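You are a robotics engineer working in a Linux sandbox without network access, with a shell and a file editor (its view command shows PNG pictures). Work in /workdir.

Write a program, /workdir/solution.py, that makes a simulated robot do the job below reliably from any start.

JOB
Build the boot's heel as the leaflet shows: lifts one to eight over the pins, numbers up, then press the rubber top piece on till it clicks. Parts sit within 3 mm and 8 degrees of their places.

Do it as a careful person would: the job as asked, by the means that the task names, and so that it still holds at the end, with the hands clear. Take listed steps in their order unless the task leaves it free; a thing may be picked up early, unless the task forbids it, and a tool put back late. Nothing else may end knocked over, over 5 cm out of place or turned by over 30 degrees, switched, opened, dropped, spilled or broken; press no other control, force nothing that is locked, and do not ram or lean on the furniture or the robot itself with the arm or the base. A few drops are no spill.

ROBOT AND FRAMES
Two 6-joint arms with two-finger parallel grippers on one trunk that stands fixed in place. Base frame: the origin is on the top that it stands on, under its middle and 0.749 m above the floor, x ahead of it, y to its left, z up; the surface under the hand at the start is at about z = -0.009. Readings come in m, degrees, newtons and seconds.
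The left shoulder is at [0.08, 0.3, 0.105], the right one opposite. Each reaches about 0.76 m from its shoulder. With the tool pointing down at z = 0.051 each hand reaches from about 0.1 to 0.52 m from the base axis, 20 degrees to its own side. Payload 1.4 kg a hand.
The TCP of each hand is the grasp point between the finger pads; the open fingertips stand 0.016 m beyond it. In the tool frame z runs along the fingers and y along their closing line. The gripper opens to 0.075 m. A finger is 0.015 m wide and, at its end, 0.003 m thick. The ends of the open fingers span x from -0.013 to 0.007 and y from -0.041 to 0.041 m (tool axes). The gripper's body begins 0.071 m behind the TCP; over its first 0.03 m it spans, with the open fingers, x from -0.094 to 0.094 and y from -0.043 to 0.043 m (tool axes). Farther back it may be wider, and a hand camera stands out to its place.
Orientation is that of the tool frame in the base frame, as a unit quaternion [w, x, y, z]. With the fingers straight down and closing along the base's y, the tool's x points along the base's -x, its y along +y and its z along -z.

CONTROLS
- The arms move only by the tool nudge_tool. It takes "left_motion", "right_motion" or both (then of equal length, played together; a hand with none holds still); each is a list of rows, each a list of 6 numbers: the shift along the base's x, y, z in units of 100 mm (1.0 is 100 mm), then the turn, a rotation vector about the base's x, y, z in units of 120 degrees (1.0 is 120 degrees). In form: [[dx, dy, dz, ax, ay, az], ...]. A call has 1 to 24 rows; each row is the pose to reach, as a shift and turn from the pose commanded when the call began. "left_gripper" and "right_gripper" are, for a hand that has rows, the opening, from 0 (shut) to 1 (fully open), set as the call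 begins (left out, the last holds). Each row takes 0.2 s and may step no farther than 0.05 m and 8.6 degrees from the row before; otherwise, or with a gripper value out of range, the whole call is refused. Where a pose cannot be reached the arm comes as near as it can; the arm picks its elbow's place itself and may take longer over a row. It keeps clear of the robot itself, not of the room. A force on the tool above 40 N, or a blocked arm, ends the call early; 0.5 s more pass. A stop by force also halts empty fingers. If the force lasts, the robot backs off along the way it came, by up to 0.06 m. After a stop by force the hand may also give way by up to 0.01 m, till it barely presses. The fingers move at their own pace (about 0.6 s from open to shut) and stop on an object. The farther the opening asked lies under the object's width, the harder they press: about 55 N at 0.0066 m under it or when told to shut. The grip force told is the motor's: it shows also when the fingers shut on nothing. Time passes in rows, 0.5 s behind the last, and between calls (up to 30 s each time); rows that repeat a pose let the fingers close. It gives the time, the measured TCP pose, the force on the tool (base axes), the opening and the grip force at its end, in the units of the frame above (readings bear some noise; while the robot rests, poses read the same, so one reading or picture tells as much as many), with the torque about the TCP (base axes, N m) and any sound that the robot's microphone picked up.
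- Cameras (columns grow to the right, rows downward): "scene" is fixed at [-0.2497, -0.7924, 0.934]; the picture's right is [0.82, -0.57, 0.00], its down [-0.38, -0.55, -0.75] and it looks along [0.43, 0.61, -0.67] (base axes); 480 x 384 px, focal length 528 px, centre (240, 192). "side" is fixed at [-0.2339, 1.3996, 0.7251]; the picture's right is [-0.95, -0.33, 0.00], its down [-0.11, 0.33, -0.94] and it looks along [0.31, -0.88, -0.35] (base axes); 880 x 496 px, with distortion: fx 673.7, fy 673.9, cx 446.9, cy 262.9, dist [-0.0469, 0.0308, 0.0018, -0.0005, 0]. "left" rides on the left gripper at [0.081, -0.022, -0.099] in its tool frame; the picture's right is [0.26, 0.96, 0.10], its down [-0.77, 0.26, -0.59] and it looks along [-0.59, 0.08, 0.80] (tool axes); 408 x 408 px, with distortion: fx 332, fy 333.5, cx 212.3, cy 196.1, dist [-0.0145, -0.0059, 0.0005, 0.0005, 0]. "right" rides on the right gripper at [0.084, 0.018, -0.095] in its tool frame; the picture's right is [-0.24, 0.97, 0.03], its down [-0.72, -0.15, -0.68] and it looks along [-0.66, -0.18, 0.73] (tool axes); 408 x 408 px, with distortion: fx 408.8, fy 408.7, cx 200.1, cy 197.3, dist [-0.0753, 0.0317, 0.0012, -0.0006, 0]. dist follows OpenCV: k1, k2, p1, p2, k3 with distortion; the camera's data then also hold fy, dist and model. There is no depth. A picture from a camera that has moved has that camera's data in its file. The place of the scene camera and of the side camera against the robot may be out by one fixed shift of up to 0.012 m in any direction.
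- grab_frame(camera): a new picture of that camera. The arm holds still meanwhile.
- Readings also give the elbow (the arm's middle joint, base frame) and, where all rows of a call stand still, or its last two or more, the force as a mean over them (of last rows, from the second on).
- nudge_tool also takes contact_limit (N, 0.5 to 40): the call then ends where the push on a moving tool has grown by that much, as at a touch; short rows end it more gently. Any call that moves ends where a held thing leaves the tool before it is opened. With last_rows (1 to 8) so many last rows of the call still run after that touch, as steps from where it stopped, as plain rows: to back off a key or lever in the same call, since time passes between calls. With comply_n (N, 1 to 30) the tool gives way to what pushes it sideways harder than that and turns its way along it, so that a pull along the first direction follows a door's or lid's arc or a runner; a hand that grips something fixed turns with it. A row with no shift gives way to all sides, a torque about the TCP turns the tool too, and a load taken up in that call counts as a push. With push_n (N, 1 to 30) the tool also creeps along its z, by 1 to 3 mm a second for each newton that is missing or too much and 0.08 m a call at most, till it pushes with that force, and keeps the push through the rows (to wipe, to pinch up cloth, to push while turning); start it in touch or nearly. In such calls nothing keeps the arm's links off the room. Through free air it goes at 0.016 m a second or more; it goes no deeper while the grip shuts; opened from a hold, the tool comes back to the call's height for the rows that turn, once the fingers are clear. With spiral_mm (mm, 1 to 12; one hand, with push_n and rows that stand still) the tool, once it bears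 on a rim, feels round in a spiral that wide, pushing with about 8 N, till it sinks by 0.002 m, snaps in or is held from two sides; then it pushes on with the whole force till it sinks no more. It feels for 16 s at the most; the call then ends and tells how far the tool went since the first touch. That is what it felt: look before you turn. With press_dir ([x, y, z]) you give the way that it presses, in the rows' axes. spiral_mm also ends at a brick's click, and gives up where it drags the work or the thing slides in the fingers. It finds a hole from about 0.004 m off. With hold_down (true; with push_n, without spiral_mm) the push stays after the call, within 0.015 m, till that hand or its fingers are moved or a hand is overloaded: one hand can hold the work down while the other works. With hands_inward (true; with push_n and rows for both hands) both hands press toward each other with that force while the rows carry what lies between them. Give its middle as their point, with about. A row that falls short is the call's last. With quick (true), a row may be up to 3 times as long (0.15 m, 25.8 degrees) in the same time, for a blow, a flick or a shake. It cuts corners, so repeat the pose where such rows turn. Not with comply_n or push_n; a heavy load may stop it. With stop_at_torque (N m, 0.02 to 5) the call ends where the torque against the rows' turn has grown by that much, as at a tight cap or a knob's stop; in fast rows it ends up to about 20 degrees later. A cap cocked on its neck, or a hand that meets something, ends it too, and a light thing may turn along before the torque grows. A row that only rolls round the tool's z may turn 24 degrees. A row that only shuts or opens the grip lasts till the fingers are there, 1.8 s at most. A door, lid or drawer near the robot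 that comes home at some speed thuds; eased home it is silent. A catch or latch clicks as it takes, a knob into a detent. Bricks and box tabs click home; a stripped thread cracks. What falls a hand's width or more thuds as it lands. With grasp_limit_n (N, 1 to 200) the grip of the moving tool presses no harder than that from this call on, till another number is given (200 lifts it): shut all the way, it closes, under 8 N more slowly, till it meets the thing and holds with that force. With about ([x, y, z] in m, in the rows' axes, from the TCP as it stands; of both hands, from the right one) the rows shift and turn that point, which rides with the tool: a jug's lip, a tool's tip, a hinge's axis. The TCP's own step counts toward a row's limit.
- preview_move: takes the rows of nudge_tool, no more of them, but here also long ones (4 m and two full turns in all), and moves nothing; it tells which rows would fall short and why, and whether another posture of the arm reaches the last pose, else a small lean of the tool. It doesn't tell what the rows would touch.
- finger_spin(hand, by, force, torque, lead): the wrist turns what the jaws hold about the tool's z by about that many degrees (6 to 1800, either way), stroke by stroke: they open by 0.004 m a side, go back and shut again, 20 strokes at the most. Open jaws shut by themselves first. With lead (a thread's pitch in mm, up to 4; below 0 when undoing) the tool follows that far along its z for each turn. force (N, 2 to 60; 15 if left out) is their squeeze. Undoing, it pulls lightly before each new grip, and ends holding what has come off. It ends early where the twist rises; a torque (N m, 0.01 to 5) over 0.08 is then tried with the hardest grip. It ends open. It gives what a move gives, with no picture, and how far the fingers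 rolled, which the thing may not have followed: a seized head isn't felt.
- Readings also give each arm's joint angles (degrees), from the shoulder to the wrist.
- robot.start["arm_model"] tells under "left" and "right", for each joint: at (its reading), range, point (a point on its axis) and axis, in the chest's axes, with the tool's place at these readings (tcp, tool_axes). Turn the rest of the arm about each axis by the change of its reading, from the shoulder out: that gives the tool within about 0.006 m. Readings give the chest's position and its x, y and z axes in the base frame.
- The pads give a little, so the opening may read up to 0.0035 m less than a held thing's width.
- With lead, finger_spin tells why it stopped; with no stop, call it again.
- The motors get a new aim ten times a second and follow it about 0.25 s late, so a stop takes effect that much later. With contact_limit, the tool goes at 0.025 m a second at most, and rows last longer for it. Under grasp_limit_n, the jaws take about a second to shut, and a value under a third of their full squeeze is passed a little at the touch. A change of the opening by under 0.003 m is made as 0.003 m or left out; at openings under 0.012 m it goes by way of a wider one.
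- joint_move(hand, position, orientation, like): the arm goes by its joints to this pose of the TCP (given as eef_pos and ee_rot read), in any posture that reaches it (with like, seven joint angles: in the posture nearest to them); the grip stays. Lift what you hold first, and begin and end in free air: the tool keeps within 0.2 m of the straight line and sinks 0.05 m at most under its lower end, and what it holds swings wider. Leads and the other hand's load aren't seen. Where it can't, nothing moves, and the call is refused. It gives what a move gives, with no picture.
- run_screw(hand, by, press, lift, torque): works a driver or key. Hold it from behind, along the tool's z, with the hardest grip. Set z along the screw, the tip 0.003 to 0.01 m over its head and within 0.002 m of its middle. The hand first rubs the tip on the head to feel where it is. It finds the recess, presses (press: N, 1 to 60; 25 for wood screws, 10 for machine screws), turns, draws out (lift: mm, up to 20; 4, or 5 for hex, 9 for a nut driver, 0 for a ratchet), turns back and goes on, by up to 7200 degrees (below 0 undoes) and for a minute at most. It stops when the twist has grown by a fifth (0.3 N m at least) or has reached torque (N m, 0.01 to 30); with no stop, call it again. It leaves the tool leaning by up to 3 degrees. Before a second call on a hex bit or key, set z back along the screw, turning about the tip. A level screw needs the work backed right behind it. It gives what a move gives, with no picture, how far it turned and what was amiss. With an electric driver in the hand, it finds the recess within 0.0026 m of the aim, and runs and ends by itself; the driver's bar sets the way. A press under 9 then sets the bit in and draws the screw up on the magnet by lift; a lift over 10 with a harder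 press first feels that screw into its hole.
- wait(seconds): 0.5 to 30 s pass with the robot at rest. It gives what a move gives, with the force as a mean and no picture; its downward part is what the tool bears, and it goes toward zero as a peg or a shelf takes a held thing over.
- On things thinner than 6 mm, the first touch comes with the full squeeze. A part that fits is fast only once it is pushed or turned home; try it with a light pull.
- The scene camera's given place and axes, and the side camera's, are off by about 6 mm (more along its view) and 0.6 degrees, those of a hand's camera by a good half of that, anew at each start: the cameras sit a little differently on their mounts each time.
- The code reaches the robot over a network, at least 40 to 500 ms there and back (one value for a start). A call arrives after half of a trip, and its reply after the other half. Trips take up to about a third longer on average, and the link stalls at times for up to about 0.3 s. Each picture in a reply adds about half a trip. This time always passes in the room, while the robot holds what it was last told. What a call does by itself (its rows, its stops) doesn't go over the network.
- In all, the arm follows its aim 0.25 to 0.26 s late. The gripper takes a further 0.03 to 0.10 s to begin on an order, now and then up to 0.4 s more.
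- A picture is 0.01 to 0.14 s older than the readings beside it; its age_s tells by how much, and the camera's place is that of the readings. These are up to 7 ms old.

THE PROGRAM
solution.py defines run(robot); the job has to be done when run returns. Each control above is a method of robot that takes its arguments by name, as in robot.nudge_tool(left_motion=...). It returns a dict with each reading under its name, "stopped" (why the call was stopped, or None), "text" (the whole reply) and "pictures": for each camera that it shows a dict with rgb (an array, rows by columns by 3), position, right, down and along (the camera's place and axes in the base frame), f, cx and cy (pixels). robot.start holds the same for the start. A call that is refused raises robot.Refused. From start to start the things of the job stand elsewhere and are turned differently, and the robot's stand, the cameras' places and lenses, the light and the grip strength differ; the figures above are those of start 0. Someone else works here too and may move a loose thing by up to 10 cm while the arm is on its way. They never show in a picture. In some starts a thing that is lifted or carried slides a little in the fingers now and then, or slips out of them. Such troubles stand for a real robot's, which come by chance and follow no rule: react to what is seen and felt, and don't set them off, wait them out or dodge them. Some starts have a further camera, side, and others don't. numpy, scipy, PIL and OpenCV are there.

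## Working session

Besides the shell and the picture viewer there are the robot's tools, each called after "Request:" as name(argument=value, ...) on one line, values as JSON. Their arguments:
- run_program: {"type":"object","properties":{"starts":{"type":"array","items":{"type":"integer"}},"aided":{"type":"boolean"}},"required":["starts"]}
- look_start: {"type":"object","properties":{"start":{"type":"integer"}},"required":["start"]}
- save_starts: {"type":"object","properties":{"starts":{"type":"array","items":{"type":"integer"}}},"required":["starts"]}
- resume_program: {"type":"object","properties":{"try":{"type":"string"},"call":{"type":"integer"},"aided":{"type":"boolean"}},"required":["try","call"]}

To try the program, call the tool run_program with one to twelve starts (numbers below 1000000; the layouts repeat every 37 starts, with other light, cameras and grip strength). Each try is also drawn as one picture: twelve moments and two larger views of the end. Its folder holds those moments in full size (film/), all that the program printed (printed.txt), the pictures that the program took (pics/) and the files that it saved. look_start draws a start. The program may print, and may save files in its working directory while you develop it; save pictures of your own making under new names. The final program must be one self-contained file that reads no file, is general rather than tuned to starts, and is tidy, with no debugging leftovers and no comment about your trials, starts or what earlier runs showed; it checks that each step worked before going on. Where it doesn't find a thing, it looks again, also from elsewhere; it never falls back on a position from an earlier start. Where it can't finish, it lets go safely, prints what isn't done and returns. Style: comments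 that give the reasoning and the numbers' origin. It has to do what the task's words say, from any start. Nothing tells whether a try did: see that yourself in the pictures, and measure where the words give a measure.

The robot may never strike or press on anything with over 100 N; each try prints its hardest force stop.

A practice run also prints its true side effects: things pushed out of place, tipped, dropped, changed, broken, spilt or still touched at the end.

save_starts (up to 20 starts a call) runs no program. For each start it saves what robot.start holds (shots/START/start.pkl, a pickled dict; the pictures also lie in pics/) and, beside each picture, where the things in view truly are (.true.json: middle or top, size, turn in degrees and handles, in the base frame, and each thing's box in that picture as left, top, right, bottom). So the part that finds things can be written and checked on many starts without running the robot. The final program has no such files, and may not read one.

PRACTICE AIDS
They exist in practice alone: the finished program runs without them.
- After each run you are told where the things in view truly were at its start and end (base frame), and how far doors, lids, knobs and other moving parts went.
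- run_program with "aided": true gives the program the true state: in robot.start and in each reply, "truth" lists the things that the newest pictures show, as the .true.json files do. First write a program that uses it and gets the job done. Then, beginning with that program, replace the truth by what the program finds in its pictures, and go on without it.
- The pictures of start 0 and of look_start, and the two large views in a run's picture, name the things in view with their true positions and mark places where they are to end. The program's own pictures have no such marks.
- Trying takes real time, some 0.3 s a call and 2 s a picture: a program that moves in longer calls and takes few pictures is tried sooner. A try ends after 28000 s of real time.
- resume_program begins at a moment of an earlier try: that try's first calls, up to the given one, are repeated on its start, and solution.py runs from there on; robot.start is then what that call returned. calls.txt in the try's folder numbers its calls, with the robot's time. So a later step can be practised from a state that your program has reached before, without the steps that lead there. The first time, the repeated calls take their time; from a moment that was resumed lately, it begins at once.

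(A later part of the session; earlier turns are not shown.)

```bash
cd /workdir/dev && cat src/e_bench.py
```

```text
# ---------------------------------------------------------------------------------- the bench

def high_posture(swing, side=1, reach=0):
    """Joint angles that hold the hand over all on the bench, with its camera looking down."""
    return np.radians([swing, -25 + reach, 92 - reach, 85, 90 - 38 * side, 112 * side])


def upright(q):
    """The arm drawn up high, with its swing and its hand's roll as they are."""
    return np.r_[q[0], np.radians([-15, 80, 85, 90]), q[5]]


def sweep_postures(reach=0):
    """High postures all round an arm: out with the wrist rolled one way, back with it the other."""
    return [high_posture(swing, side, reach)
            for side, swings in ((1, range(-70, 93, 27)), (-1, range(115, -48, -27)))
            for swing in swings]


def tool_axes(heading, lean):
    """The tool pointing down with its camera behind it, then leant so that it points ahead."""
    return rot(UP * heading) @ rot([0, -lean, 0]) @ np.diag([-1.0, 1, -1])


class Bench:
    """Knows where things are, keeps that up to date, and moves the arms among them."""

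    PARK = high_posture(-70, reach=30)    # swung outward, with the elbow out of the other's way

    def __init__(self, robot):
        self.map = Map()
        self.arms = [Arm(robot, hand, self.map) for hand in HANDS]
        self.parts = {}                   # the loose parts, by their numbers
        self.homes = []                   # the lifts as they first lay, along the boards' ribs
        self.heel = self.leaflet = self.bare_spots = self.clutter = None
        self.stacked = 0                  # how many parts lie home on the heel
        self.held = None                  # the held part's frame, in the tool's frame

    def unfold(self):
        """Draw both hands up from where they start, and park them."""
        for arm in self.arms:
            lifted = pose(rot(-0.4 * arm.axes[1]) @ arm.tool[:3, :3], arm.tool[:3, 3] + 0.12 * UP)
            arm.send(arm.route(np.clip(arm.ik(lifted, arm.q), arm.low, arm.high), self.PARK), OPEN)

    def survey(self, reach):
        """Begin a new map: sweep both cameras over the bench, one arm at a time."""
        self.park_other(None)
        self.map, self.parts, self.homes, self.heel, views = Map(), {}, [], None, []
        for arm in self.arms:
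            arm.world = self.map
            sweep = list(self.sweep(arm, reach))
            self.map.fingertips[arm.hand] = sweep[0], find_fingertips(sweep)
            self.map.fit()
            arm.gains = colour_gains(sweep, self.map.mount(arm))
            views += sweep
        for view in views:
            self.map.add(view)
            self.note_lifts(view, 0.12)   # unfitted, the arms disagree by up to 0.08 m
        for tolerance in (1000, 100, 20):
            self.map.fit(2, tolerance)
        self.refit(views)
        if not self.parts:
            raise Trouble("no lift is in sight")
        places = np.array([thing.frame[:3, 3] for thing in self.parts.values()])
        middle = (places.min(0) + places.max(0)) / 2      # the boot stands between the boards
        middle[2] = self.map.bench + SEAT_HEIGHT * self.map.scale
        self.heel = Thing(find_heel(views, middle, self.map.scale), SEAT_HEIGHT, 3 * MM)
        self.leaflet = find_leaflet(views, self.heel.frame, self.map.bench)
        for view in views:
            self.note_top_piece(view)
        self.refit(views)
        self.homes = [thing for number, thing in self.parts.items() if number != TOP]
        self.chart_mat(views)

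    def chart_mat(self, views):
        """Find what else stands about, which is where no view sees the mat at a shoe's height or
        at that of the lid of the green tin. Then find bare spots to lay a part on."""
        places = grid(0.4, 0.8, 0.01) + [0.4, 0, self.map.bench]
        known = [thing.frame[:3, 3] for thing in self.parts.values()]
        known += list(apply(self.heel.frame, [[x, 0, -SEAT_HEIGHT] for x in (-0.03, 0.08, 0.18)]))
        before = apply(inv(self.leaflet), places)
        unknown = ((norm(places[:, :, None] - known).min(2) > 0.11) & (places[..., 0] > 0.22)
                   & ((before[..., 0] < -0.1) | (abs(before[..., 1]) > 0.25)))
        witnesses = np.max([ndimage.grey_opening(shown * (mat == 0), 3) * unknown for shown, mat in
                            (mat_counts(views, places + z * UP) for z in (0.04, 0.115))], axis=0)
        self.clutter = KDTree(places[witnesses > 1][:, :2])
        bare = ndimage.distance_transform_edt(mat_counts(views, places)[1] > 0, 0.01) > 0.065
        bare &= ndimage.distance_transform_edt(witnesses == 0, 0.01) > 0.11
        for foot, radius in [(np.zeros(3), 0.14)] + [(arm.points[0], 0.21) for arm in self.arms]:
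            bare &= norm(places - foot) > radius
        self.bare_spots = places[::4, ::4][bare[::4, ::4]]

    def sweep(self, arm, reach):
        self.park_other(arm)
        for q in sweep_postures(reach):
            arm.send(arm.route(q))
            yield arm.look()

    def planes(self, view, height):
        """Where to seek a part, as (level frame, reach): at this height in the middle of the
        view, and on the boot's sole and pins, where it may have fallen."""
        camera, along = view.pose[:3, 3], view.pose[:3, 2]
        drop = camera[2] - self.map.bench - height * self.map.scale
        ahead = along * [1, 1, 0] * drop / max(-along[2], 0.5)
        yield flat_pose(camera + ahead - UP * drop), np.clip(norm(ahead) + 0.7 * drop, 0.1, 0.3)
        if self.homes and camera[2] > self.heel.frame[2, 3] + 0.08:
            yield self.heel.frame @ pose(place=[0.09, 0, 0.018]), 0.13
            yield raised(self.heel.frame, PIN_LENGTH + LIFT_THICK), 0.06

    def ribs_under(self, frame):
        """The direction of the ribs that a part lies on, or None if it lies on something else."""
        for home in self.homes:
            if norm((home.frame - frame)[:3, 3] / [25 * MM, 25 * MM, 6 * MM]) < 1:
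                return home.frame[:3, 0]

    def lying_at(self, frame, *leeways):
        return Thing(frame, (frame[2, 3] - self.map.bench) / self.map.scale, *leeways)

    def note(self, view, number, frame, sighting, gate):
        """Book a sighting. A part that is no longer where it was starts afresh; after the
        survey that means it was moved or has fallen, and may lie anyhow."""
        thing = self.parts.get(number)
        if (thing is None or abs(yaw_of(inv(thing.frame) @ frame)) > 25 * DEG
                or norm((frame - thing.frame)[:3, 3]) > gate + 2 * thing.leeway):
            self.parts[number] = self.lying_at(frame, *((20 * MM, 4 * DEG) if self.homes else ()))
        view.sightings.append((self.parts[number], sighting))

    def note_lifts(self, view, gate=15 * MM):
        """Seek lifts under the camera, and farther off where the map has one."""
        areas = list(self.planes(view, RIB_HEIGHT + LIFT_THICK))[::-1]
        areas += [(thing.frame, 30 * MM + thing.leeway) for thing in self.parts.values()
                  if view.shows(view.project(thing.frame[:3, 3]))]
        found = {}
        for plane, reach in areas:
            found.update(find_lifts(view, plane, reach))
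        for number, (frame, scale) in found.items():
            if number > self.stacked:
                self.note(view, number, frame, hole_sighting(view, frame, scale), gate)

    def note_upturned_lift(self, view, number):
        for plane, reach in self.planes(view, LIFT_THICK):
            lift = find_upturned_lift(view, plane, reach, number)
            if lift is not None:
                self.note(view, number, lift[0], hole_sighting(view, *lift), 15 * MM)
                break

    def note_top_piece(self, view):
        for plane, reach in self.planes(view, TOP_THICK):
            frame = find_top_piece(view, plane, reach, self.map.scale)
            if frame is not None:
                self.note(view, TOP, frame, part_sighting(view, frame, self.map.scale, TOP), 20 * MM)
                break

    def refit(self, views):
        """Fit the map. Where one of these views still disagrees on a part, the part has moved."""
        self.map.fit()
        numbers, moved = {thing: number for number, thing in self.parts.items()}, False
        for view in views:
            for index, (thing, sighting) in enumerate(view.sightings):
                miss = sighting.misfit(view, thing.frame, self.map.scale)[0]
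                if thing in numbers and np.mean(abs(miss)) > 3:
                    self.parts[numbers[thing]], moved = copy.copy(thing), True
                    view.sightings[index] = self.parts[numbers[thing]], sighting
        if moved:
            self.map.fit(4)

    def boxes(self):
        """What the arms must keep off: (frame, lowest corner, highest corner), corners in mm."""
        ground, heel = flat_pose(UP * self.map.bench), self.heel.frame
        yield ground, (-999, -999, -99), (999, 999, 0)
        yield ground, (-45, -50, 0), (55, 50, 70)                 # the camera's pole leans back
        yield pose(rot([0, -20 * DEG, 0]), [0.01, 0, 0.1]), (-22, -22, -30), (22, 22, 500)
        for foot in (flat_pose(arm.points[0] * [1, 1, 0]) for arm in self.arms):
            yield foot, (-45, -45, 0), (45, 45, 140)              # an arm's column and its plate
            yield foot, (-36, -100, 0), (36, 100, 25)
        yield heel, (-28, -32, -140), (50, 32, 0)                 # the boot's leg, round behind
        yield heel, (-40, -19, -140), (0, 19, 0)
        yield heel, (-30, -24, 0), (22, 24, 6 * self.stacked)     # the lifts on it
        yield heel, (-13, -2, 0), (13, 2, 52)                     # the pins
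        yield heel, (50, -38, -60), (165, 52, 26)                 # the foot
        yield heel, (165, -22, -35), (196, 45, 30)                # the toe
        yield heel, (-55, -42, -140), (150, 42, -120)             # the stand's plate
        yield self.leaflet @ pose(rot([0, LEAFLET_LEAN, 0])), (0, -225, 0), (10, 225, 325)
        for home in self.homes:                                   # the boards, up to their ribs
            yield home.frame, (-45, -40, -22), (45, 40, -7)
        for number, thing in self.parts.items():
            if number != TOP:
                yield thing.frame, (-33, -27, -22), (23, 27, 0)

    def room(self, balls):
        """The gap between each of these balls and the nearest thing on the bench."""
        centres = balls[..., :3]
        over = np.maximum(centres[..., 2] - 0.13, 0)              # the tin is the tallest clutter
        gaps = np.minimum(balls[..., 4], np.hypot(self.clutter.query(centres[..., :2])[0], over))
        for frame, *corners in self.boxes():
            local, (low, high) = apply(inv(frame), centres), np.array(corners) * MM * self.map.scale
            out = np.maximum(low - local, local - high)
            gaps = np.minimum(gaps, norm(np.maximum(out, 0)) + np.minimum(out.max(-1), 0))
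        return gaps - balls[..., 3]

    def ways(self, arm, goal):
        """Pairs of postures by way of which the arm and what it holds keep clear, best first."""
        load = arm.TIPS
        if self.held is not None:
            rim = apply(self.held, circle(21 * MM, 8) - np.array([5, 0, 3]) * MM)
            load = np.c_[rim, np.full(8, 9 * MM)]

        @functools.lru_cache(None)
        def leg(start, end):
            """The cost of a leg, which trades its length for some 35 mm of room, and its room."""
            balls = np.array([arm.balls(q, load) for q in np.linspace(start, end, 6)])
            room = self.room(np.linspace(balls[:-1], balls[1:], 5))
            lengths = norm(np.diff(balls[..., :3], axis=0))
            return ((np.exp(-room / (7 * MM)) + 0.002) * lengths).sum(), room.min()

        def legs(*stops):
            stops = [tuple(q) for q in stops]
            return np.array([leg(*pair) for pair in zip(stops, stops[1:])]).T

        def cost(way):
            return legs(arm.q, *way, goal)[0].sum()

        def above(q):
            return [q, *arm.stroke(q, 0.16, 0.06), (q + upright(q)) / 2, upright(q)]
        ways = sorted(map(np.array, itertools.product(above(arm.q), above(goal))), key=cost)
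        best, chance = ways[0], np.random.default_rng(0)
        for _ in range(60):
            if legs(arm.q, *best, goal)[1].min() > 30 * MM:
                break
            other = best + chance.normal(0, 6 * DEG, best.shape) * chance.permutation([[0], [1]])
            best = min(best, np.clip(other, arm.low + DEG, arm.high - DEG), key=cost)
        least = min(*legs(arm.q, arm.q, goal, goal)[1, ::2], 0) - 5 * MM
        return [way for way in [best] + ways if legs(arm.q, *way, goal)[1].min() > least]

    def travel(self, arm, goal, opening=None):
        """Go to these joint angles by the best way that the robot too finds clear."""
        if goal is None:
            raise Trouble("a pose is out of reach")
        for way in self.ways(arm, goal)[:20]:
            if "would meet" not in arm.preview(*way, goal):
                return arm.send(arm.route(*way, goal), opening)
        raise Trouble("there is no clear way")

    def park_other(self, arm):
        for other in self.arms:
            if other is not arm and other.q is not self.PARK:
                if self.heel is None:
                    other.send(other.route(self.PARK))
                else:
                    self.travel(other, self.PARK)
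                other.q = self.PARK

    def viewpoints(self, arm, point, distance):
        """Joint angles from which the camera sees a point just past the fingertips, one for
        each side that the arm can look from."""
        camera = self.map.mount(arm)[:3, 3]
        target = camera + distance * unit(30 * MM * UP - camera)
        outward = point - arm.points[0]
        for roll in np.array([-90, -45, 0, 45, 90]) * DEG:
            for lean in np.array([0, 10, 20, 30, 40]) * DEG:
                axes = tool_axes(np.arctan2(outward[1], outward[0]) + roll, lean)
                q = arm.aim(pose(axes, point - axes @ target))
                if (q is not None and arm.slack(q) > 2 * DEG
                        and self.room(arm.balls(q, arm.TIPS)).min() > 15 * MM):
                    yield q
                    break
```

```bash
cd /workdir/dev && sed -n 1,330p src/f_job.py
```

```text
# ---------------------------------------------------------------------------------- the job

# `tool` is the tool's frame in the part's frame.
Grasp = collections.namedtuple("Grasp", "arm tool opening use cost")
# A frame at which a part is taken or set down, what each grasp costs there, and the grasps that
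# the robot has been asked about.
Station = collections.namedtuple("Station", "frame costs asked")


class Moved(Trouble):
    """The part does not lie as the plan had it."""


def grip_depth(held):
    """How far the fingers reach below the top face of a part at this frame in the tool's frame."""
    return -apply(inv(held), PAD_END)[:, 2].min()


def next_try(tried, heights, sight):
    """Where the holes are likeliest to take the pins, which they do from 1.2 mm off, after the
    part has come to rest at these offsets and heights. The camera errs more along its line of
    sight than across it, and a part that rests too high is farther off than it seemed."""
    spots, level = grid(8 * MM, 8 * MM, 0.25 * MM), np.median(heights)
    ahead = unit(sight * [1, 1, 0])
    apart = spots - sight * [1, 1, 0] / sight[2] * level * abs(level) / (abs(level) + 1.5 * MM)
    chance = (1 + (apart @ ahead / (2.2 * MM)) ** 2
              + (apart @ np.cross(UP, ahead) / (1.6 * MM)) ** 2) ** -2.5
    for spot, height in zip(tried, heights):              # a try that sank a little was close
        hint = np.interp(level - height, [MM, 1.8 * MM], [-0.85, 4])
        chance *= 1 + hint * np.exp(-(norm(spots - spot) / (1.2 * MM)) ** 4)
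    return spots.reshape(-1, 3)[blur(chance, 3).argmax()]


class Job(Bench):
    """Puts the parts on, one at a time: `number` is the part in work and `arm` the arm at it."""

    HOVER = 45 * MM                       # from here the camera has a part well in view
    CLEARANCE = 14 * MM                   # the fingers come down up to 4 mm off the middle

    def __init__(self, robot):
        super().__init__(robot)
        self.number, self.arm = 1, self.arms[0]
        self.taken_at = None              # the tool's frame when it shut on that part
        self.lost_at = None               # where to begin the search for a part
        self.failed = []                  # (grasp, frame) wherever this part has not worked out
        self.uppermost = None             # the lift that went on last

    def find_all(self):
        """Find the kit and the pins; if need be once more, with the arms farther out."""
        self.unfold()
        for reach in (0, 15):
            try:
                self.survey(reach)
                return self.measure_heel()
            except Trouble as trouble:
                print(f"Looking round: {trouble}.")
        raise Trouble("the lifts and the pins were not found")

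    def measure_heel(self):
        """Look at the pins from every side that each arm can reach."""
        views = []
        for arm in self.arms[::-1]:
            for q in self.viewpoints(arm, apply(self.heel.frame, 30 * MM * UP), 0.21):
                with contextlib.suppress(Trouble):
                    self.park_other(arm)
                    self.travel(arm, q)
                    views.append(arm.look())
                    self.map.add(views[-1])
                    self.note_lifts(views[-1], 30 * MM)
        lifts = [view.sightings for view in views]
        for reach in (14, 6, 5):
            for view, sightings in zip(views, lifts):
                pins = pin_sighting(view, self.heel.frame, self.map.scale, 0, reach)
                view.sightings = sightings + [(self.heel, pins)]
            self.map.fit(2, 30)
            self.map.fit()
        misses = [view.sightings[-1][1].misfit(view, self.heel.frame, self.map.scale)[0]
                  for view in views]      # 16 points lie along each side of a pin
        if sum(np.sum(abs(miss) < 1.5) > 20 for miss in misses) < max(len(views) / 2, 2):
            raise Trouble("the pins do not show where the heel seemed to be")

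    def place_of(self, number):
        """A part's frame on the finished heel."""
        height = (number - 1) * LIFT_THICK + part_size(number)[2]
        return raised(self.heel.frame, height * self.map.scale)

    def over_pins(self, gap):
        """The part's frame with this gap between its underside and the pins' tips."""
        height = PIN_LENGTH + part_size(self.number)[2]
        return raised(self.heel.frame, height * self.map.scale + gap)

    def height_over(self, frame):
        return (self.arm.where() @ self.held)[2, 3] - frame[2, 3]

    def grasps(self, frame):
        """Ways to take the part by its edges, each with each arm: across its middle, lengthwise,
        or across it near the flat edge, which serves only to move it or to turn it over."""
        length, width, thick = part_size(self.number) * self.map.scale
        ribs, middle = self.ribs_under(frame), FLAT_EDGE * self.map.scale - length / 2
        holds = (0, 0), (2, 0), (1, middle), (3, middle), (0, 13 * MM), (2, 13 * MM)
        for (quarter, along), lean in itertools.product(holds, range(-36, 55, 6)):
            axes, lengthwise = tool_axes(quarter * 90 * DEG, lean * DEG), quarter % 2
            # A part caught by the fingers' very ends pops out, but fingers that touch the ribs
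            # drag the light board. So they reach past its underside only beside the ribs.
            beside = ribs is not None and abs(ribs @ frame[:3, :3] @ axes[:, 1]) < 0.3
            place = [along, 0, 0] - axes @ PAD_MIDDLE
            place[2] = (-2.5 if beside else 0.5) * MM - thick - (PAD_END @ axes[2]).min()
            use = "build" if along < MM else "turn" if (quarter, lean) == (2, 42) else "move"
            for arm in self.arms:
                yield Grasp(arm, pose(axes, place), length if lengthwise else width, use,
                            2 * lengthwise + 3 * (use != "build") + (lean / 16) ** 2)

    def effort(self, grasp, frame, height):
        """How awkward it is to bring a part down to this frame from that much higher. Grasps
        like those that have failed there count as worse."""
        arm, cost, q = grasp.arm, 0, None
        for tool in (raised(frame @ grasp.tool, height), frame @ grasp.tool):
            q = arm.aim(tool, q)
            if q is None:
                return np.inf
            slack, room = arm.slack(q) - 1.5 * DEG, self.room(arm.balls(q)).min()
            if slack <= 0 or room < -4 * MM:
                return np.inf
            cost += 3 * DEG / slack + 15 * np.exp(-room / (5 * MM))
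            cost += 3 * norm(tool[:3, 3] - arm.points[0])
        for other, where in self.failed:
            if norm(change_to(where, frame) / np.repeat([20 * MM, 15 * DEG], 3)) < 1:
                unlike = norm(grasp.tool - other.tool).sum()
                cost += 4 * abs(grasp.tool[:, 1] @ other.tool[:, 1])
                cost += 12 * (other.arm is arm) / (1 + 3 * unlike)
        return cost

    def objection(self, grasp, frame):
        """How many of the last six steps down to this frame the robot would cut short. That is
        in question only near its own body."""
        arm = grasp.arm
        if frame[0, 3] > 0.25:
            return 0
        self.park_other(arm)
        arm.grip(grasp.opening + self.CLEARANCE)
        q = arm.solve(frame @ grasp.tool)
        high, low = arm.stroke(q, 0.1, 0.05)[-1], arm.stroke(q, -7 * MM, 0.05)[-1]
        short = arm.preview(upright(arm.q), upright(q), high, low).partition("(")[0]
        return ("24" in short) * sum(str(row) in short for row in range(19, 25))

    def spots(self, arms, homes=()):
        """Free spots on the mat or at these homes: near the part, away from the camera's pole,
        and about 0.33 m from these shoulders, where a hand turns most freely."""
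        others = np.array([thing.frame[:3, 3] for thing in self.parts.values()])
        spots = np.vstack([self.bare_spots] + [home.frame[:3, 3] - LIFT_THICK * UP for home in homes])
        spots = spots[norm(spots[:, None] - others).min(1) > 0.08]
        detour = 0.3 * norm(spots - self.parts[self.number].frame[:3, 3])
        detour += np.maximum(0.22 - norm(spots), 0)
        detour += sum(abs(norm(spots - arm.points[0]) - 0.33) for arm in arms)
        return spots[np.argsort(detour)]

    def plan(self):
        """The grasp to take the part with, and the frame to lay it down at, or None to go on to
        the heel. It is laid down to tip it over, or where no grasp suits both ends of its way."""
        part, place = self.parts[self.number], self.place_of(self.number)
        grasps, yaws = list(self.grasps(part.frame)), np.arange(0, 360, 30) * DEG
        own = np.array([grasp.cost for grasp in grasps])

        def station(frame, wanted, height=self.HOVER):
            return Station(frame, np.array([self.effort(grasp, frame, height) if want else np.inf
                                            for grasp, want in zip(grasps, wanted)]), set())

        def carry(start, end, bound=np.inf):
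            """The least cost from one station to another, and the grasp for it. One that the
            robot objects to is left as a last resort, since the soft arm hangs below its aim."""
            while True:
                index = np.argmin(own + start.costs + end.costs)
                cost = (own + start.costs + end.costs)[index]
                doubtful = [stop for stop in (start, end) if index not in stop.asked]
                if cost >= bound or not doubtful:
                    return cost, grasps[index]
                doubtful[0].asked.add(index)
                doubtful[0].costs[index] += 25 * self.objection(grasps[index], doubtful[0].frame)
        here = station(part.frame, own < np.inf)
        final = [grasp.use == ("turn" if part.upturned else "build") for grasp in grasps]
        if part.upturned:                 # held 18 degrees past upright, with the hand off the mat
            tipped = pose(rot([0, -108 * DEG, 0]), 48 * MM * UP)
            ends = [station(flat_pose(spot, yaw) @ tipped, final)
                    for arm in self.arms for spot in self.spots([arm])[:12:3] for yaw in yaws]
            end = min(ends, key=lambda end: (end.costs + np.minimum(here.costs, 20)).min())
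        else:
            end = station(place, final, self.over_pins(20 * MM)[2, 3] - place[2, 3])
            # Beyond 30 degrees of lean the camera sees the part too nearly edge on to aim well.
            end.costs[:] += [30 * max(-grasp.tool[2, 0] - 0.5, 0) for grasp in grasps]
        best = *carry(here, end), end.frame if part.upturned else None
        arms = [grasps[stop.costs.argmin()].arm for stop in (here, end)]
        spots = [*self.spots(arms, self.homes)[:24:2], *self.spots(arms[:1], self.homes)[:6:2]]
        spots = [spot + UP * part_size(self.number)[2] * self.map.scale for spot in spots]
        if part.frame[2, 3] < self.map.bench + 0.06:      # it can also be turned where it lies
            spots.insert(1, part.frame[:3, 3])
        for count, spot in enumerate(spots):
            if best[0] < (14 if count == 0 else 18 + 2 * count):
                break
            risk = 3 * (self.ribs_under(pose(place=spot)) is not None)
            further = 40 if norm(spot - part.frame[:3, 3]) else np.inf    # for yet another rest
            for yaw in yaws + yaw_of(part.frame):
                rest = station(flat_pose(spot, yaw), np.minimum(here.costs, end.costs) < best[0])
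                for checked in (False, True):
                    (first, grasp), (second, _) = (carry(*leg, best[0] if checked else 0)
                                                   for leg in ((here, rest), (rest, end)))
                    cost = first + risk + min(second, further + (own + end.costs).min())
                    if cost >= best[0]:
                        break
                else:
                    best = cost, grasp, rest.frame
        if best[0] == np.inf:
            raise Trouble("no arm can bring it to the heel")
        return best[1:]

    def observe(self, arm):
        """Take a picture, bring the map up to date, and tell whether it shows the part loose."""
        view, number, scale = arm.look(), self.number, self.map.scale

        def sighted():
            return any(thing is self.parts.get(number) for thing, _ in view.sightings)
        self.map.add(view)
        if self.stacked:                  # behind the pins, that lift's number could be misread
            view.hide(apply(self.uppermost.frame, circle(8 * MM, 6)))
        if number not in self.parts:      # the leaflet has drawings of the parts
            view.hide(apply(self.leaflet @ pose(rot([0, LEAFLET_LEAN, 0])),
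                            [[0, y, z] for y in (-0.2, 0.2) for z in (0.03, 0.3)]))
        self.note_lifts(view)
        if number != TOP and not sighted():
            self.note_upturned_lift(view, number)
        thing = self.parts.get(number)
        if thing and (thing.tilt > DEG or not sighted()):     # the outline shows in shadow too
            spread = np.r_[np.full(3, 3 * MM + thing.leeway / 3), np.full(2, DEG + 2 * thing.tilt), 4 * DEG]
            frame = fit_part(view, thing.frame, scale, number, spread)
            if outline_support(view, frame, scale, number) > 0.75:
                view.sightings.append((thing, part_sighting(view, frame, scale, number)))
        if number == TOP and not sighted():
            self.note_top_piece(view)
        self.map.fit(2, 30)
        self.refit([view])
        if sighted():
            upturned = shows_underside(view, self.parts[number].frame, scale, number)
            if upturned is not None:
                self.parts[number].upturned = upturned
        return sighted()

    def search(self):
        """Look where the part was last, then all over the bench, and once it is found, from
        two more sides."""
        def around(point):
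            stops = [(arm, q) for arm in self.arms for q in self.viewpoints(arm, point, 0.24)]
            return sorted(stops, key=lambda stop: stop[0] is not self.arm)

        def shows_from(arm, q):
            with contextlib.suppress(Trouble):
                self.park_other(arm)
                self.arm = arm
                self.travel(arm, q, OPEN)
                return self.observe(arm)
        stops = [(arm, q) for arm in self.arms for reach in (0, 25) for q in sweep_postures(reach)
                 if self.room(arm.balls(q, arm.TIPS)).min() > 20 * MM]
        if self.lost_at is not None:
            over = [(arm, q) for arm, q in stops
                    if norm((arm.fk(q) @ arm.mount)[:2, 3] - self.lost_at[:2]) < 0.15]
            stops = over + around(np.r_[self.lost_at[:2], self.map.bench + 0.06]) + stops
        if not any(shows_from(*stop) for stop in stops):
            raise Trouble("it is nowhere to be seen")
        for stop in around(self.parts[self.number].frame[:3, 3])[:4:2]:
            shows_from(*stop)

    def take(self, grasp):
        """Come down over the part in two steps, with a look at each, then grip and lift it."""
        arm, planned = grasp.arm, copy.copy(self.parts[self.number])
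        self.arm, self.lost_at, arm.clicked = arm, planned.frame[:3, 3], False
        self.park_other(arm)
        self.travel(arm, arm.aim(raised(planned.frame @ grasp.tool, self.HOVER)), OPEN)
        for near in (False, True):
            if not self.observe(arm):
                del self.parts[self.number]
                raise Moved("it is no longer where it was")
            part = self.parts[self.number]
            change = change_to(part.frame, planned.frame)
            if (norm(change[:3]) > (4 if near else 12) * MM or norm(change[3:]) > 10 * DEG
                    or part.upturned != planned.upturned):
                raise Moved("it lies otherwise than before")
            if not near:
                planned = copy.copy(part)
                arm.grip(grasp.opening + self.CLEARANCE)
                arm.land(raised(part.frame @ grasp.tool, 16 * MM), MM)
        # Away from the boards the map's heights are less sure, so the fingers feel for the mat.
        feel = self.ribs_under(part.frame) is None and part.frame[2, 3] < self.map.bench + 0.017
        touched = arm.lower((part.frame @ grasp.tool)[2, 3] - 5 * MM * feel) and feel
        if grip_depth(inv(arm.where()) @ part.frame) < (0 if feel else 3 * MM):
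            raise Trouble("the fingers do not get down beside it")
        arm.grip(0)
        del self.parts[self.number]
        if not -MM < grasp.opening - arm.read("width") < GIVE:
            raise Trouble("the fingers did not shut on its edges")
        self.taken_at = arm.where()
        self.held = inv(self.taken_at) @ part.frame
        if touched:
            past = grip_depth(self.held) - part_size(self.number)[2] * self.map.scale
            self.held = self.held @ pose(place=-past * UP)
        arm.rise(self.HOVER + 10 * MM * feel)
        self.rise_clear()
        self.see_held(self.held[:3, 2] if touched else None)

    def see_held(self, sure=None):
        """Measure how the part sits in the fingers. Gives the view, with the part masked out.
        One picture hardly tells the part's distance, so unless the part has slid, it keeps its
        place along the line of sight, or along another `sure` direction."""
        arm, number, scale = self.arm, self.number, np.full(3, self.map.scale)
        view, across = arm.look(), abs(self.held[1, :2]).argmax()
        if number == TOP:                 # rubber squashes, to 1.5 mm more than the opening reads
            scale[across] = min((view.width + 1.5 * MM) / part_size(TOP)[across], scale[across])
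        self.map.add(view)
        view.hide_hand(self.map.mount(arm), PAD_HULL)
        sure = unit(((self.held - arm.mount)[:3, 3] if sure is None else sure) * [1, 0, 1])
        axes = view.tool[:3, :3] @ np.c_[sure, [0, 1, 0], np.cross(sure, [0, 1, 0])]

        def fit(shift, pitch, give):
            guess = nudged(view.tool @ self.held, np.r_[axes[:, 2] * shift, axes[:, 1] * pitch])
            spread = [give, 2 * MM, 2 * MM, 0.3 * DEG, 3 * DEG, 0.1 * DEG]
            for reaches in (5, 4, 3), (14, 9, 5, 4, 3):
                frame = fit_part(view, guess, scale, number, spread, axes, reaches)
                yield outline_support(view, frame, scale, number) - 0.15 * (give > MM), frame
        fits = list(fit(0, 0, 0.01 * MM))
        if max(support for support, _ in fits) < 0.75:
            for shift, pitch in itertools.product((-6, -2, 2, 6), (-10, 0, 10)):
                fits += fit(shift * MM, pitch * DEG, 1.5 * MM)
        support, frame = max(fits, key=lambda fit: fit[0])
```

```bash
cd /workdir/dev && sed -n '331,$p' src/f_job.py
```

```text
        if support < 0.4:
            raise Trouble("it does not sit well in the fingers")
        self.held = inv(view.tool) @ frame
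        if grip_depth(self.held) < 1.5 * MM:
            raise Trouble("it is about to slip from the fingers")
        view.hide_hand(self.map.mount(arm))
        outline = part_outline(number)[0]
        view.hide(apply(frame, np.vstack([outline, outline - UP * part_size(number)[2]]) * scale))
        return view

    def lay_down(self, tool, drop=0):
        """Let go of the part with the tool at this frame, from where it settles by `drop`."""
        arm = self.arm
        self.travel(arm, arm.aim(raised(tool, self.HOVER)))
        arm.land(raised(tool, 12 * MM), 1.5 * MM)
        arm.rise(tool[2, 3] + 1.5 * MM - arm.where()[2, 3], 3 * MM)
        arm.grip(arm.read("width") + 20 * MM)
        rest, self.held, self.lost_at = tool @ self.held, None, tool[:3, 3]
        arm.rise(self.HOVER)
        if rest[2, 2] > 0.9:
            self.parts[self.number] = self.lying_at(raised(rest, -drop), 2 * MM)
            self.observe(arm)

    def note_heel(self, view, shift=np.zeros(3)):
        """Tie a view to the heel by what shows of the pins and of the uppermost lift. `shift`
        tells where these are to be sought, if not where the map has them."""
        scale, covered = self.map.scale, self.stacked * LIFT_THICK
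        for moved, reach in ((pose(place=shift), 4 if self.stacked else 9), (np.eye(4), 3)):
            view.sightings = []
            if covered < PIN_LENGTH - 5 * MM:
                pins = pin_sighting(view, moved @ self.heel.frame, scale, covered, reach + 1)
                view.sightings.append((self.heel, pins))
            if self.stacked:
                edges = part_sighting(view, moved @ self.uppermost.frame, scale, self.stacked, reach)
                view.sightings.append((self.uppermost, edges))
            self.map.fit(1, 30)
            self.map.fit(2)

    def approach(self):
        """Carry the part to over the heel, so high and so far beyond it that the uppermost
        lift's number shows under its near edge."""
        arm, camera = self.arm, (inv(self.held) @ self.arm.mount)[:3, 3]
        gap = 22 * MM + max(self.stacked - 2, 0) * LIFT_THICK
        hidden = max(45 * MM - (norm(camera[:2]) - 28 * MM) * 55 * MM / camera[2], 0)
        for beyond in (hidden * bool(self.stacked), 0):
            frame = self.over_pins(20 * MM) @ pose(place=-beyond * unit(camera * [1, 1, 0]))
            q = arm.aim(frame @ inv(self.held))
            if q is not None:
                q = arm.stroke(q, gap - 20 * MM, 10 * MM)[-1]
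                if self.room(arm.balls(q)).min() > 10 * MM:
                    break
        self.travel(arm, q)
        view = self.see_held()
        if self.stacked:
            match, shift = find_number(view, self.uppermost.frame, self.map.scale, self.stacked)
            if match > NUMBER_MATCH:
                self.note_heel(view, shift)

    def line_up(self, aside):
        """Hold the part just over the pins, or that far aside; gives how far aside it got. One
        picture shows both, so the arm's errors cancel."""
        arm, unread = self.arm, np.zeros(6)       # what the picture shows and the readings do not
        for _ in range(4):
            goal = nudged(self.over_pins(6 * MM) @ inv(self.held), np.r_[aside, 0, 0, 0] - unread)
            arm.land(goal)
            view = self.see_held()
            self.note_heel(view)
            unread = change_to(view.tool, arm.where())
            reached = (view.tool @ self.held - self.heel.frame)[:3, 3] * [1, 1, 0]
            if norm(reached - aside) < 0.65 * MM:
                break
        return reached

    def set_on_pins(self):
        """Set the part down lightly, again and again, till its holes take the pins. Feeling round
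        under a push is no use: that bends the soft wrist and turns the part in the fingers."""
        arm, aside, tried, heights = self.arm, np.zeros(3), [], []
        self.approach()
        for _ in range(10):
            tried.append(self.line_up(aside))
            arm.sink(min(19 * MM, self.height_over(self.place_of(self.number)) + MM))
            if self.is_on_pins(max(np.median(heights or 0), 0)):
                return
            heights.append(self.height_over(self.over_pins(0)))
            sight = (arm.where() @ (self.held - arm.mount))[:3, 3]
            aside = next_try(np.array(tried), np.array(heights), sight)
            arm.rise(-self.height_over(self.over_pins(25 * MM)), 4 * MM)
        raise Trouble("its holes do not find the pins")

    def is_on_pins(self, tips):
        """Whether the part has sunk below the pins' tips, which were felt at this height. The
        top piece sinks by about 2.5 mm before its sockets bind; a lift slides on freely."""
        view, depth = self.see_held(), tips - self.height_over(self.over_pins(0))
        frame = view.tool @ self.held
        if norm((frame - self.heel.frame)[:2, 3]) > 10 * MM:
            raise Trouble("it has slid off the pins")
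        if self.number == TOP:
            return depth > 1.7 * MM
        return depth > 6 * MM or (depth > 3 * MM and pins_in_holes(view, frame, self.map.scale))

    def thread(self):
        """Bring a lift down the pins, till it or the fingers are just over the stack."""
        self.set_on_pins()
        past = max(grip_depth(self.held) - LIFT_THICK, 0)
        self.arm.rise(min(past + MM - self.height_over(self.place_of(self.number)), 0), 4 * MM)
        self.let_go()

    def press_on(self):
        """Set the top piece on the pins and press it. Where the fingers' ends bear on the lift
        below, or the bending wrist prises it up, the shut fingertips then press on its middle."""
        self.set_on_pins()
        arm, place = self.arm, self.place_of(TOP)
        arm.press(8, 16, 24)
        if not arm.clicked and norm((arm.where() @ self.held - place)[:3, 3]) > 6 * MM:
            raise Trouble("it has slid off the pins")
        self.let_go()
        if not arm.clicked:
            self.press_with_tips()

    def press_with_tips(self):
        """Press with whichever hand stands most upright there; a leaning one slides off."""
        place = self.place_of(TOP)
        pokes = [grasp._replace(tool=pose(axes, -min(PAD_END @ axes.T, key=UP.dot)))
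                 for grasp in self.grasps(place) for axes in [grasp.tool[:3, :3]]]
        poke = min(pokes, key=lambda poke: 2 * poke.cost + self.effort(poke, place, 30 * MM))
        arm = self.arm = poke.arm
        self.park_other(arm)
        self.travel(arm, arm.aim(raised(place @ poke.tool, 30 * MM)), 0)
        arm.land(raised(place @ poke.tool, 14 * MM), MM)
        arm.clicked = False
        arm.sink(16 * MM)
        arm.press(10, 20, 30, 30)
        arm.rise(self.HOVER)
        arm.grip(OPEN)

    def let_go(self):
        self.held = None
        self.arm.grip(OPEN)
        self.arm.rise(self.HOVER)

    def rise_clear(self):
        """Go straight up till the hand may move sideways; it stays some 12 mm under its command."""
        place = self.map.true_tool(self.arm, self.arm.q)[:3, 3]
        at_heel = norm((place - self.heel.frame[:3, 3])[:2]) < 0.06
        height = (self.heel.frame[2, 3] + 0.105 if at_heel else self.map.bench + 0.06) - place[2]
        if height > 0:
            self.arm.rise(height)

    def lies_home(self):
        """Look whether the part lies in its place on the heel, and if so book it."""
        view, place, scale = self.arm.look(), self.place_of(self.number), self.map.scale
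        self.map.add(view)
        self.rise_clear()
        if self.number == TOP:
            frame = fit_part(view, place, scale, TOP, [MM, MM, MM, DEG / 2, DEG / 2, 3 * DEG])
            if self.arm.clicked and outline_support(view, frame, scale, TOP) > 0.6:
                self.stacked = TOP
        else:
            match, shift = find_number(view, place, scale, self.number, 3 * MM)
            if match > NUMBER_MATCH:
                self.stacked = self.number
                self.uppermost = Thing(place, self.number * LIFT_THICK, heel=self.heel)
                self.note_heel(view, shift)
        return self.stacked == self.number

    def check_heel(self):
        """Whether the part lies home, as seen from where the hand is or from another side."""
        if self.lies_home():
            return True
        for q in self.viewpoints(self.arm, self.place_of(self.number)[:3, 3], 0.2):
            self.travel(self.arm, q)
            if self.lies_home():
                return True
        return False

    def recover(self):
        """Get the hand empty and clear; a part that it still holds goes back where it lay."""
        arm = self.arm
        if self.held is not None:
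            with contextlib.suppress(Trouble):
                arm.grip(0)
                if arm.read("width") > part_size(self.number)[1] * self.map.scale - GIVE:
                    self.rise_clear()
                    self.lay_down(self.taken_at)
            self.lost_at = arm.where()[:3, 3]
        with contextlib.suppress(Trouble):
            self.let_go()
            arm.relax()                   # a move that fell short has taken the command with it

    def put_on(self, number):
        """Get one part onto the heel, beginning anew whenever a step has not worked."""
        self.number, self.lost_at, self.failed = number, None, []
        for _ in range(15):
            if number not in self.parts:
                self.search()
            grasp, rest = self.plan()
            where = self.parts[number].frame
            try:
                self.take(grasp)
                where = self.place_of(number) if rest is None else rest
                if rest is None:
                    self.lost_at = where[:3, 3]
                    (self.press_on if number == TOP else self.thread)()
                else:
                    past = max(grip_depth(self.held) - part_size(number)[2], 0)
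                    self.lay_down(raised(rest @ inv(self.held), past), past)
            except Trouble as trouble:
                print(f"Part {number}: {trouble}.")
                if not isinstance(trouble, Moved):
                    self.failed.append((grasp, where))
                self.recover()
            if norm((self.lost_at - self.heel.frame[:3, 3])[:2]) < 0.04 and self.check_heel():
                return
        raise Trouble("fifteen attempts have failed")


def run(robot):
    job = Job(robot)
    try:
        job.find_all()
        for number in range(1, TOP + 1):
            job.put_on(number)
        print("The heel is built: eight lifts, and the top piece has clicked home.")
    except Trouble as trouble:
        names = [f"lift {number}" for number in range(job.stacked + 1, TOP)] + ["the top piece"]
        print(f"Stopped at {names[0]}: {trouble}. Not on the heel: {', '.join(names)}.")
    with contextlib.suppress(Trouble):
        job.park_other(None)
```

```bash
cd /workdir/dev && sed -n 85,195p src/b_see.py; cat mk.sh hooks.py; ls /workdir /workdir/runs 2>/dev/null | head -60
```

```text
    view = views[0]
    mat = np.percentile([v.rgb[..., 1] - v.rgb[..., 0].astype(np.float32) for v in views], 80, 0)
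    low, high = np.percentile(mat, [8, 70])
    labels = ndimage.label(mat < low + 0.45 * (high - low))[0]
    tips, pixels = [], []
    for side in (-1, 1):
        tip = (FINGER_TIP + [0, view.width / 2, 0]) * [1, side, 1]
        end, root = view.project([tip, tip - [0.015, 0, 0.03]], view.arm.mount)
        label = labels[tuple(np.clip(root[::-1].astype(int), 0, np.array(mat.shape) - 1))]
        finger = np.argwhere(labels == label)[:, ::-1]
        finger = finger[norm(finger - end) < 60]
        if label and len(finger):
            along = unit(end - root)
            reach = finger @ along
            apex = finger[reach > reach.max() - 1.5].mean(0)
            if norm(apex - end) < 45 and apex.min() > 3 and apex[0] < mat.shape[1] - 4:
                tips.append(tip)
                pixels.append(apex + along * (reach.max() - apex @ along + 0.3))
    return spot_sighting(np.reshape(tips, (-1, 3)), np.reshape(pixels, (-1, 2)), 0.8)


def colour_gains(views, mount):
    """The factors that undo a camera's colour cast. The fingers are grey, but for the 7 percent
    of green that the mat throws on them."""
    points = (np.linspace(FINGER_HULL[:3], FINGER_HULL[3:6], 9) + [0, OPEN / 2, 0]).mean(1)[2:-1]
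    pixels = views[0].project(np.vstack([points, points * [1, -1, 1]]), mount)
    greys = np.vstack([view.sample(pixels) for view in views])
    cast = np.median(unit(greys[greys.min(1) > 0]), axis=0) / [1, 1.07, 1]
    return np.float32(cast.max() / cast)


def centre_hole(view, frame, place):
    """The middle of the dark round hole near this place in the frame's plane, or None."""
    spots = grid(4.4 * MM, 4.4 * MM, 0.2 * MM)
    radius = norm(spots)
    for _ in range(3):
        pixels = view.project(place + spots @ frame[:3, :3].T)
        red = view.sample(pixels, view.rgb[..., 0])
        dark = np.median(red[radius < 1.8 * MM])
        light = np.median(red[abs(radius - 4 * MM) < 0.4 * MM])
        if dark > 0.8 * light or not view.shows(pixels[radius < 3 * MM]).all():
            return None
        weight = np.clip(0.5 + ((dark + light) / 2 - red) / (0.4 * (light - dark) + 1), 0, 1)
        weight *= radius < 3.8 * MM
        place = place + frame[:3, :3] @ np.tensordot(weight, spots, 2) / weight.sum()
    misshape = abs(weight - (radius < HOLE_RADIUS)).sum() / (radius < HOLE_RADIUS).sum()
    return place if misshape < 0.5 else None


@functools.lru_cache(None)
def glyph(number):
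    """A number's ink on the points of number_field(), about as blurred as a camera shows it."""
    ink = np.array([[".+#".find(c) / 2 for c in row.split()[number - 1]]
                    for row in NUMBERS.strip().split("\n")], np.float32)
    ink = np.pad(ink.repeat(4, 0).repeat(4, 1), [(9, 9), (5, 5)])
    return blur(cv2.resize(ink, None, fx=0.5, fy=0.5, interpolation=cv2.INTER_AREA), 1.3)


def number_field(margin=0):
    """Points on the print, which shows half a millimetre over the bevelled edges."""
    return grid(6 * MM + margin, 9 * MM + margin, 0.5 * MM) + 0.5 * MM * UP


def strokes(view, frame, scale, margin=0):
    """The dark and the light strokes between a lift's holes, rid of shadows. Even numbers are
    printed dark on light leather, and odd ones light on dark."""
    pixels = view.project(apply(frame, number_field(margin + 4 * MM) * scale))
    face = blur(np.log(view.sample(pixels, view.rgb[..., 1]) + 15), 0.8)
    disc = cv2.getStructuringElement(cv2.MORPH_ELLIPSE, (17, 17))
    return [(cv2.morphologyEx(face, kind, disc) * view.shows(pixels))[8:-8, 8:-8]
            for kind in (cv2.MORPH_BLACKHAT, cv2.MORPH_TOPHAT)]


def number_scores(view, frame, scale):
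    """How well the face between the holes matches each number."""
    marks = strokes(view, frame, scale, 0.5 * MM)
    scores = [cv2.matchTemplate(marks[number % 2], glyph(number), cv2.TM_CCOEFF_NORMED).max()
              for number in range(1, TOP)]
    shown = view.shows(view.project(apply(frame, number_field() * scale))).mean() > 0.9
    return np.array(scores) * shown


def find_number(view, frame, scale, number, reach=7 * MM):
    """Seek the number of a lift on the pins near this frame: (match, shift of the frame).
    The stack's layers are too much alike to tell by their edges which is the uppermost."""
    behind = -unit(apply(inv(frame), view.pose[:3, 3]) * [1, 1, 0])
    apart = number_field() - HOLES[:, None, None]
    apart -= behind * np.maximum(apart @ behind, 0)[..., None]
    beside_pins = (norm(apart).min(0) > PIN_RADIUS + MM).astype(np.float32)
    match = cv2.matchTemplate(strokes(view, frame, scale, reach)[number % 2], glyph(number),
                              cv2.TM_CCOEFF_NORMED, mask=beside_pins)
    match = np.where(abs(match) <= 1, match, 0)
    shift = grid(reach, reach, 0.5 * MM).reshape(-1, 3)[match.argmax()]
    return match.max(), frame[:3, :3] @ shift * scale


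def hole_sighting(view, frame, scale):
    """A hole's middle is found to 0.1 pixel. Light on its wall makes it seem 0.2 mm deeper
    and shifts it by some 0.07 mm."""
    sigma = 0.1 + 0.07 * MM * view.focal[0] / norm(frame[:3, 3] - view.pose[:3, 3])
    return spot_sighting(HOLES - 0.2 * MM * UP, view.project(apply(frame, HOLES * scale)), sigma)


def find_hole_pairs(view, plane, reach):
    """Pairs of holes within `reach` of the plane's origin, each way round: (frame, scale)."""
    places = apply(plane, grid(reach, reach, 0.8 * MM))
    pixels = view.project(places)
    red = blur(np.log(view.sample(pixels, view.rgb[..., 0]) + 15), 0.7)
    rim = np.min([np.roll(red, step, (0, 1)) for step in circle(5, 12)[:, :2].round().astype(int)],
                 axis=0)
    darker = blur(rim - blur(red, 1.3), 0.9) * view.shows(pixels)
#!/bin/bash
# mk.sh [experiment.py]: development build with logging
cd /workdir/dev
{ cat src/[a-z]_*.py | sed 's/^def run(robot)/def main(robot)/'; cat hooks.py; [ -n "$1" ] && cat "$1"; cat logw.py; } > ../solution.py
python3 -m py_compile ../solution.py
python3 lint.py

import pickle as _pk, sys as _sys, types as _types, copy as _copy, time as _time
np.set_printoptions(precision=1,suppress=True,linewidth=200)
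View.__getstate__=lambda s:{k:v for k,v in vars(s).items() if k not in('rgb','free')}
Arm.__getstate__=lambda s:{k:v for k,v in vars(s).items() if k not in('robot','reply')}
_jobs=[]; _views=[]; _out=open('trace.txt','w')
def _dump(name='state.pkl'):
    m=_types.ModuleType(__name__); m.__dict__.update(globals()); _sys.modules[__name__]=m
    _pk.dump((_jobs[0],_views),open(name,'wb')); _out.flush()
def _p(*a): print(*a,file=_out)
def _wrap(cls,name,after=None,before=None):
    f=getattr(cls,name)
    def g(self,*a,**k):
        pre=before(self,*a,**k) if before else None
        try: r=f(self,*a,**k)
        except Trouble as e:
            if not getattr(e,'told',0): 'it sank' in str(e) or _p('  !!',name,e,'(after v%d)'%(len(_views)-1)); e.told=1
            raise
        if after: after(self,r,pre,*a,**k)
        return r
    setattr(cls,name,g)
def tilt_of(frame): return np.arccos(np.clip(frame[2, 2], -1, 1))
def _i(v): return np.round(v).astype(int)
def _c(c): return '%s %s'%(c[:3]/MM,_i(c[3:]/DEG))
def _a(s,v,pre): v.index=len(_views); _views.append(v)
_wrap(Arm,'look',_a)
_wrap(Job,'__init__',lambda s,r,pre,*a:_jobs.append(s))
def _a(s,r,pre,*a,**k):
    h=[l for l in s.reply['text'].split('\n') if l.startswith('heard')]
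    if h: _p('  ',h,'t',s.reply['time_s'],'F',_i(s.read('wrist_force')))
_wrap(Arm,'send',_a)
def _a(s,r,pre,*a,**k): _p('  PRESS',a,k,(s.where()[:3,3]-pre)/MM,s.clicked)
_wrap(Arm,'press',_a,lambda s,*a,**k:s.where()[:3,3])
def _a(s,r,pre):
    g,rest=r; s.G=g.tool; f=s.parts[s.number].frame
    _p(s.number,g.arm.hand,round(np.arctan2(-g.tool[0,1],g.tool[1,1])/DEG),round(np.arcsin(-g.tool[2,0])/DEG),g.use,'at',_i((f[:3,3]-UP*s.map.bench)/MM),'tilt %.0f'%(tilt_of(f)/DEG),'UPTURNED'*int(s.parts[s.number].upturned),'REST %s'%_i(rest[:3,3]/MM) if rest is not None else '','t %d cpu %d'%(max(a.reply['time_s'] for a in s.arms),_time.process_time()))
_wrap(Job,'plan',_a)
def _a(s,v,pre,*a):
    v.held=s.held; v.number=s.number; f=v.tool@s.held; h=change_to(inv(s.heel.frame)@f,np.eye(4))
    w=_copy.copy(v); w.rgb=v.rgb; w.free=v.free.copy(); w.hide_hand(s.map.mount(s.arm),PAD_HULL)
    _p('  v%d'%v.index,'held',_c(change_to(s.held,inv(s.G))),'sup %.2f'%outline_support(w,f,s.map.scale,s.number),'w %.1f'%(v.width/MM),'d %.1f'%(grip_depth(s.held)/MM),'heel '+_c(h) if norm(h[:2])<0.03 else '','F',_i(s.arm.read('wrist_force')))
_wrap(Job,'see_held',_a)
def _a(s,r,pre,*a):
    v=_views[-1]; v.held=inv(v.tool)@s.place_of(s.number); v.number=s.number; _p('  v%d'%v.index,'home',r)
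_fn=find_number
def find_number(v,f,sc,n,*a):
    r=_fn(v,f,sc,n,*a); _p('  v%d'%v.index,'number',n,'%.2f'%r[0],r[1][:2]/MM); return r
_wrap(Job,'is_on_pins',lambda s,r,pre,*a:_p('  threaded',r,'%.1f'%(s.height_over(s.over_pins(0))/MM)))
_wrap(Job,'lies_home',_a)
_wrap(Job,'search',lambda s,r,pre,*a:_p('  search -> v%d'%_views[-1].index))
for _n in ('take','thread','lay_down','line_up','recover','press_on'): _wrap(Job,_n)
def _a(s,r,pre):
    _dump('state0.pkl'); o=[]
    for v in _views:
        for t,g in v.sightings:
            if t is s.heel: o.append(int((abs(g.misfit(v,t.frame,s.map.scale)[0])<1.5).sum()))
    _p('  pins',o,'parts',sorted(s.parts),'scale %.3f'%s.map.scale)
_wrap(Job,'measure_heel',_a)
for _n in ('travel','plan'): _wrap(Job,_n)

def _a(s,r,pre,*path):
    if len(path)==3 and 'every row' not in r: _p('  preview',r[:200])
_wrap(Arm,'preview',_a)

_wrap(Job,'objection',lambda s,r,pre,g,f:r and _p('  refused',r,g.arm.hand,_i(f[:3,3]/MM)))
/workdir:
__pycache__
dev
pics
runs
shots
solution.py
start0

/workdir/runs:
002_start1
004_start0
005_start0
005_start2
005_start4
007_start0
007_start14
007_start20
007_start21
007_start26
007_start28
007_start3
007_start7
008_start36
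008_start9
009_start0
009_start14
009_start21
009_start28
010_start0
011_start0
012_start0
013_start0
013_start14
013_start21
014_start0
014_start14
014_start21
015_start0
016_start14
016_start21
016_start28
016_start3
016_start7
016_start9
017_start0
018_start1
018_start14
018_start28
018_start3
018_start5
018_start7
019_start26
020_start1
020_start14
020_start19
020_start32
020_start5
020_start7
021_start1
```

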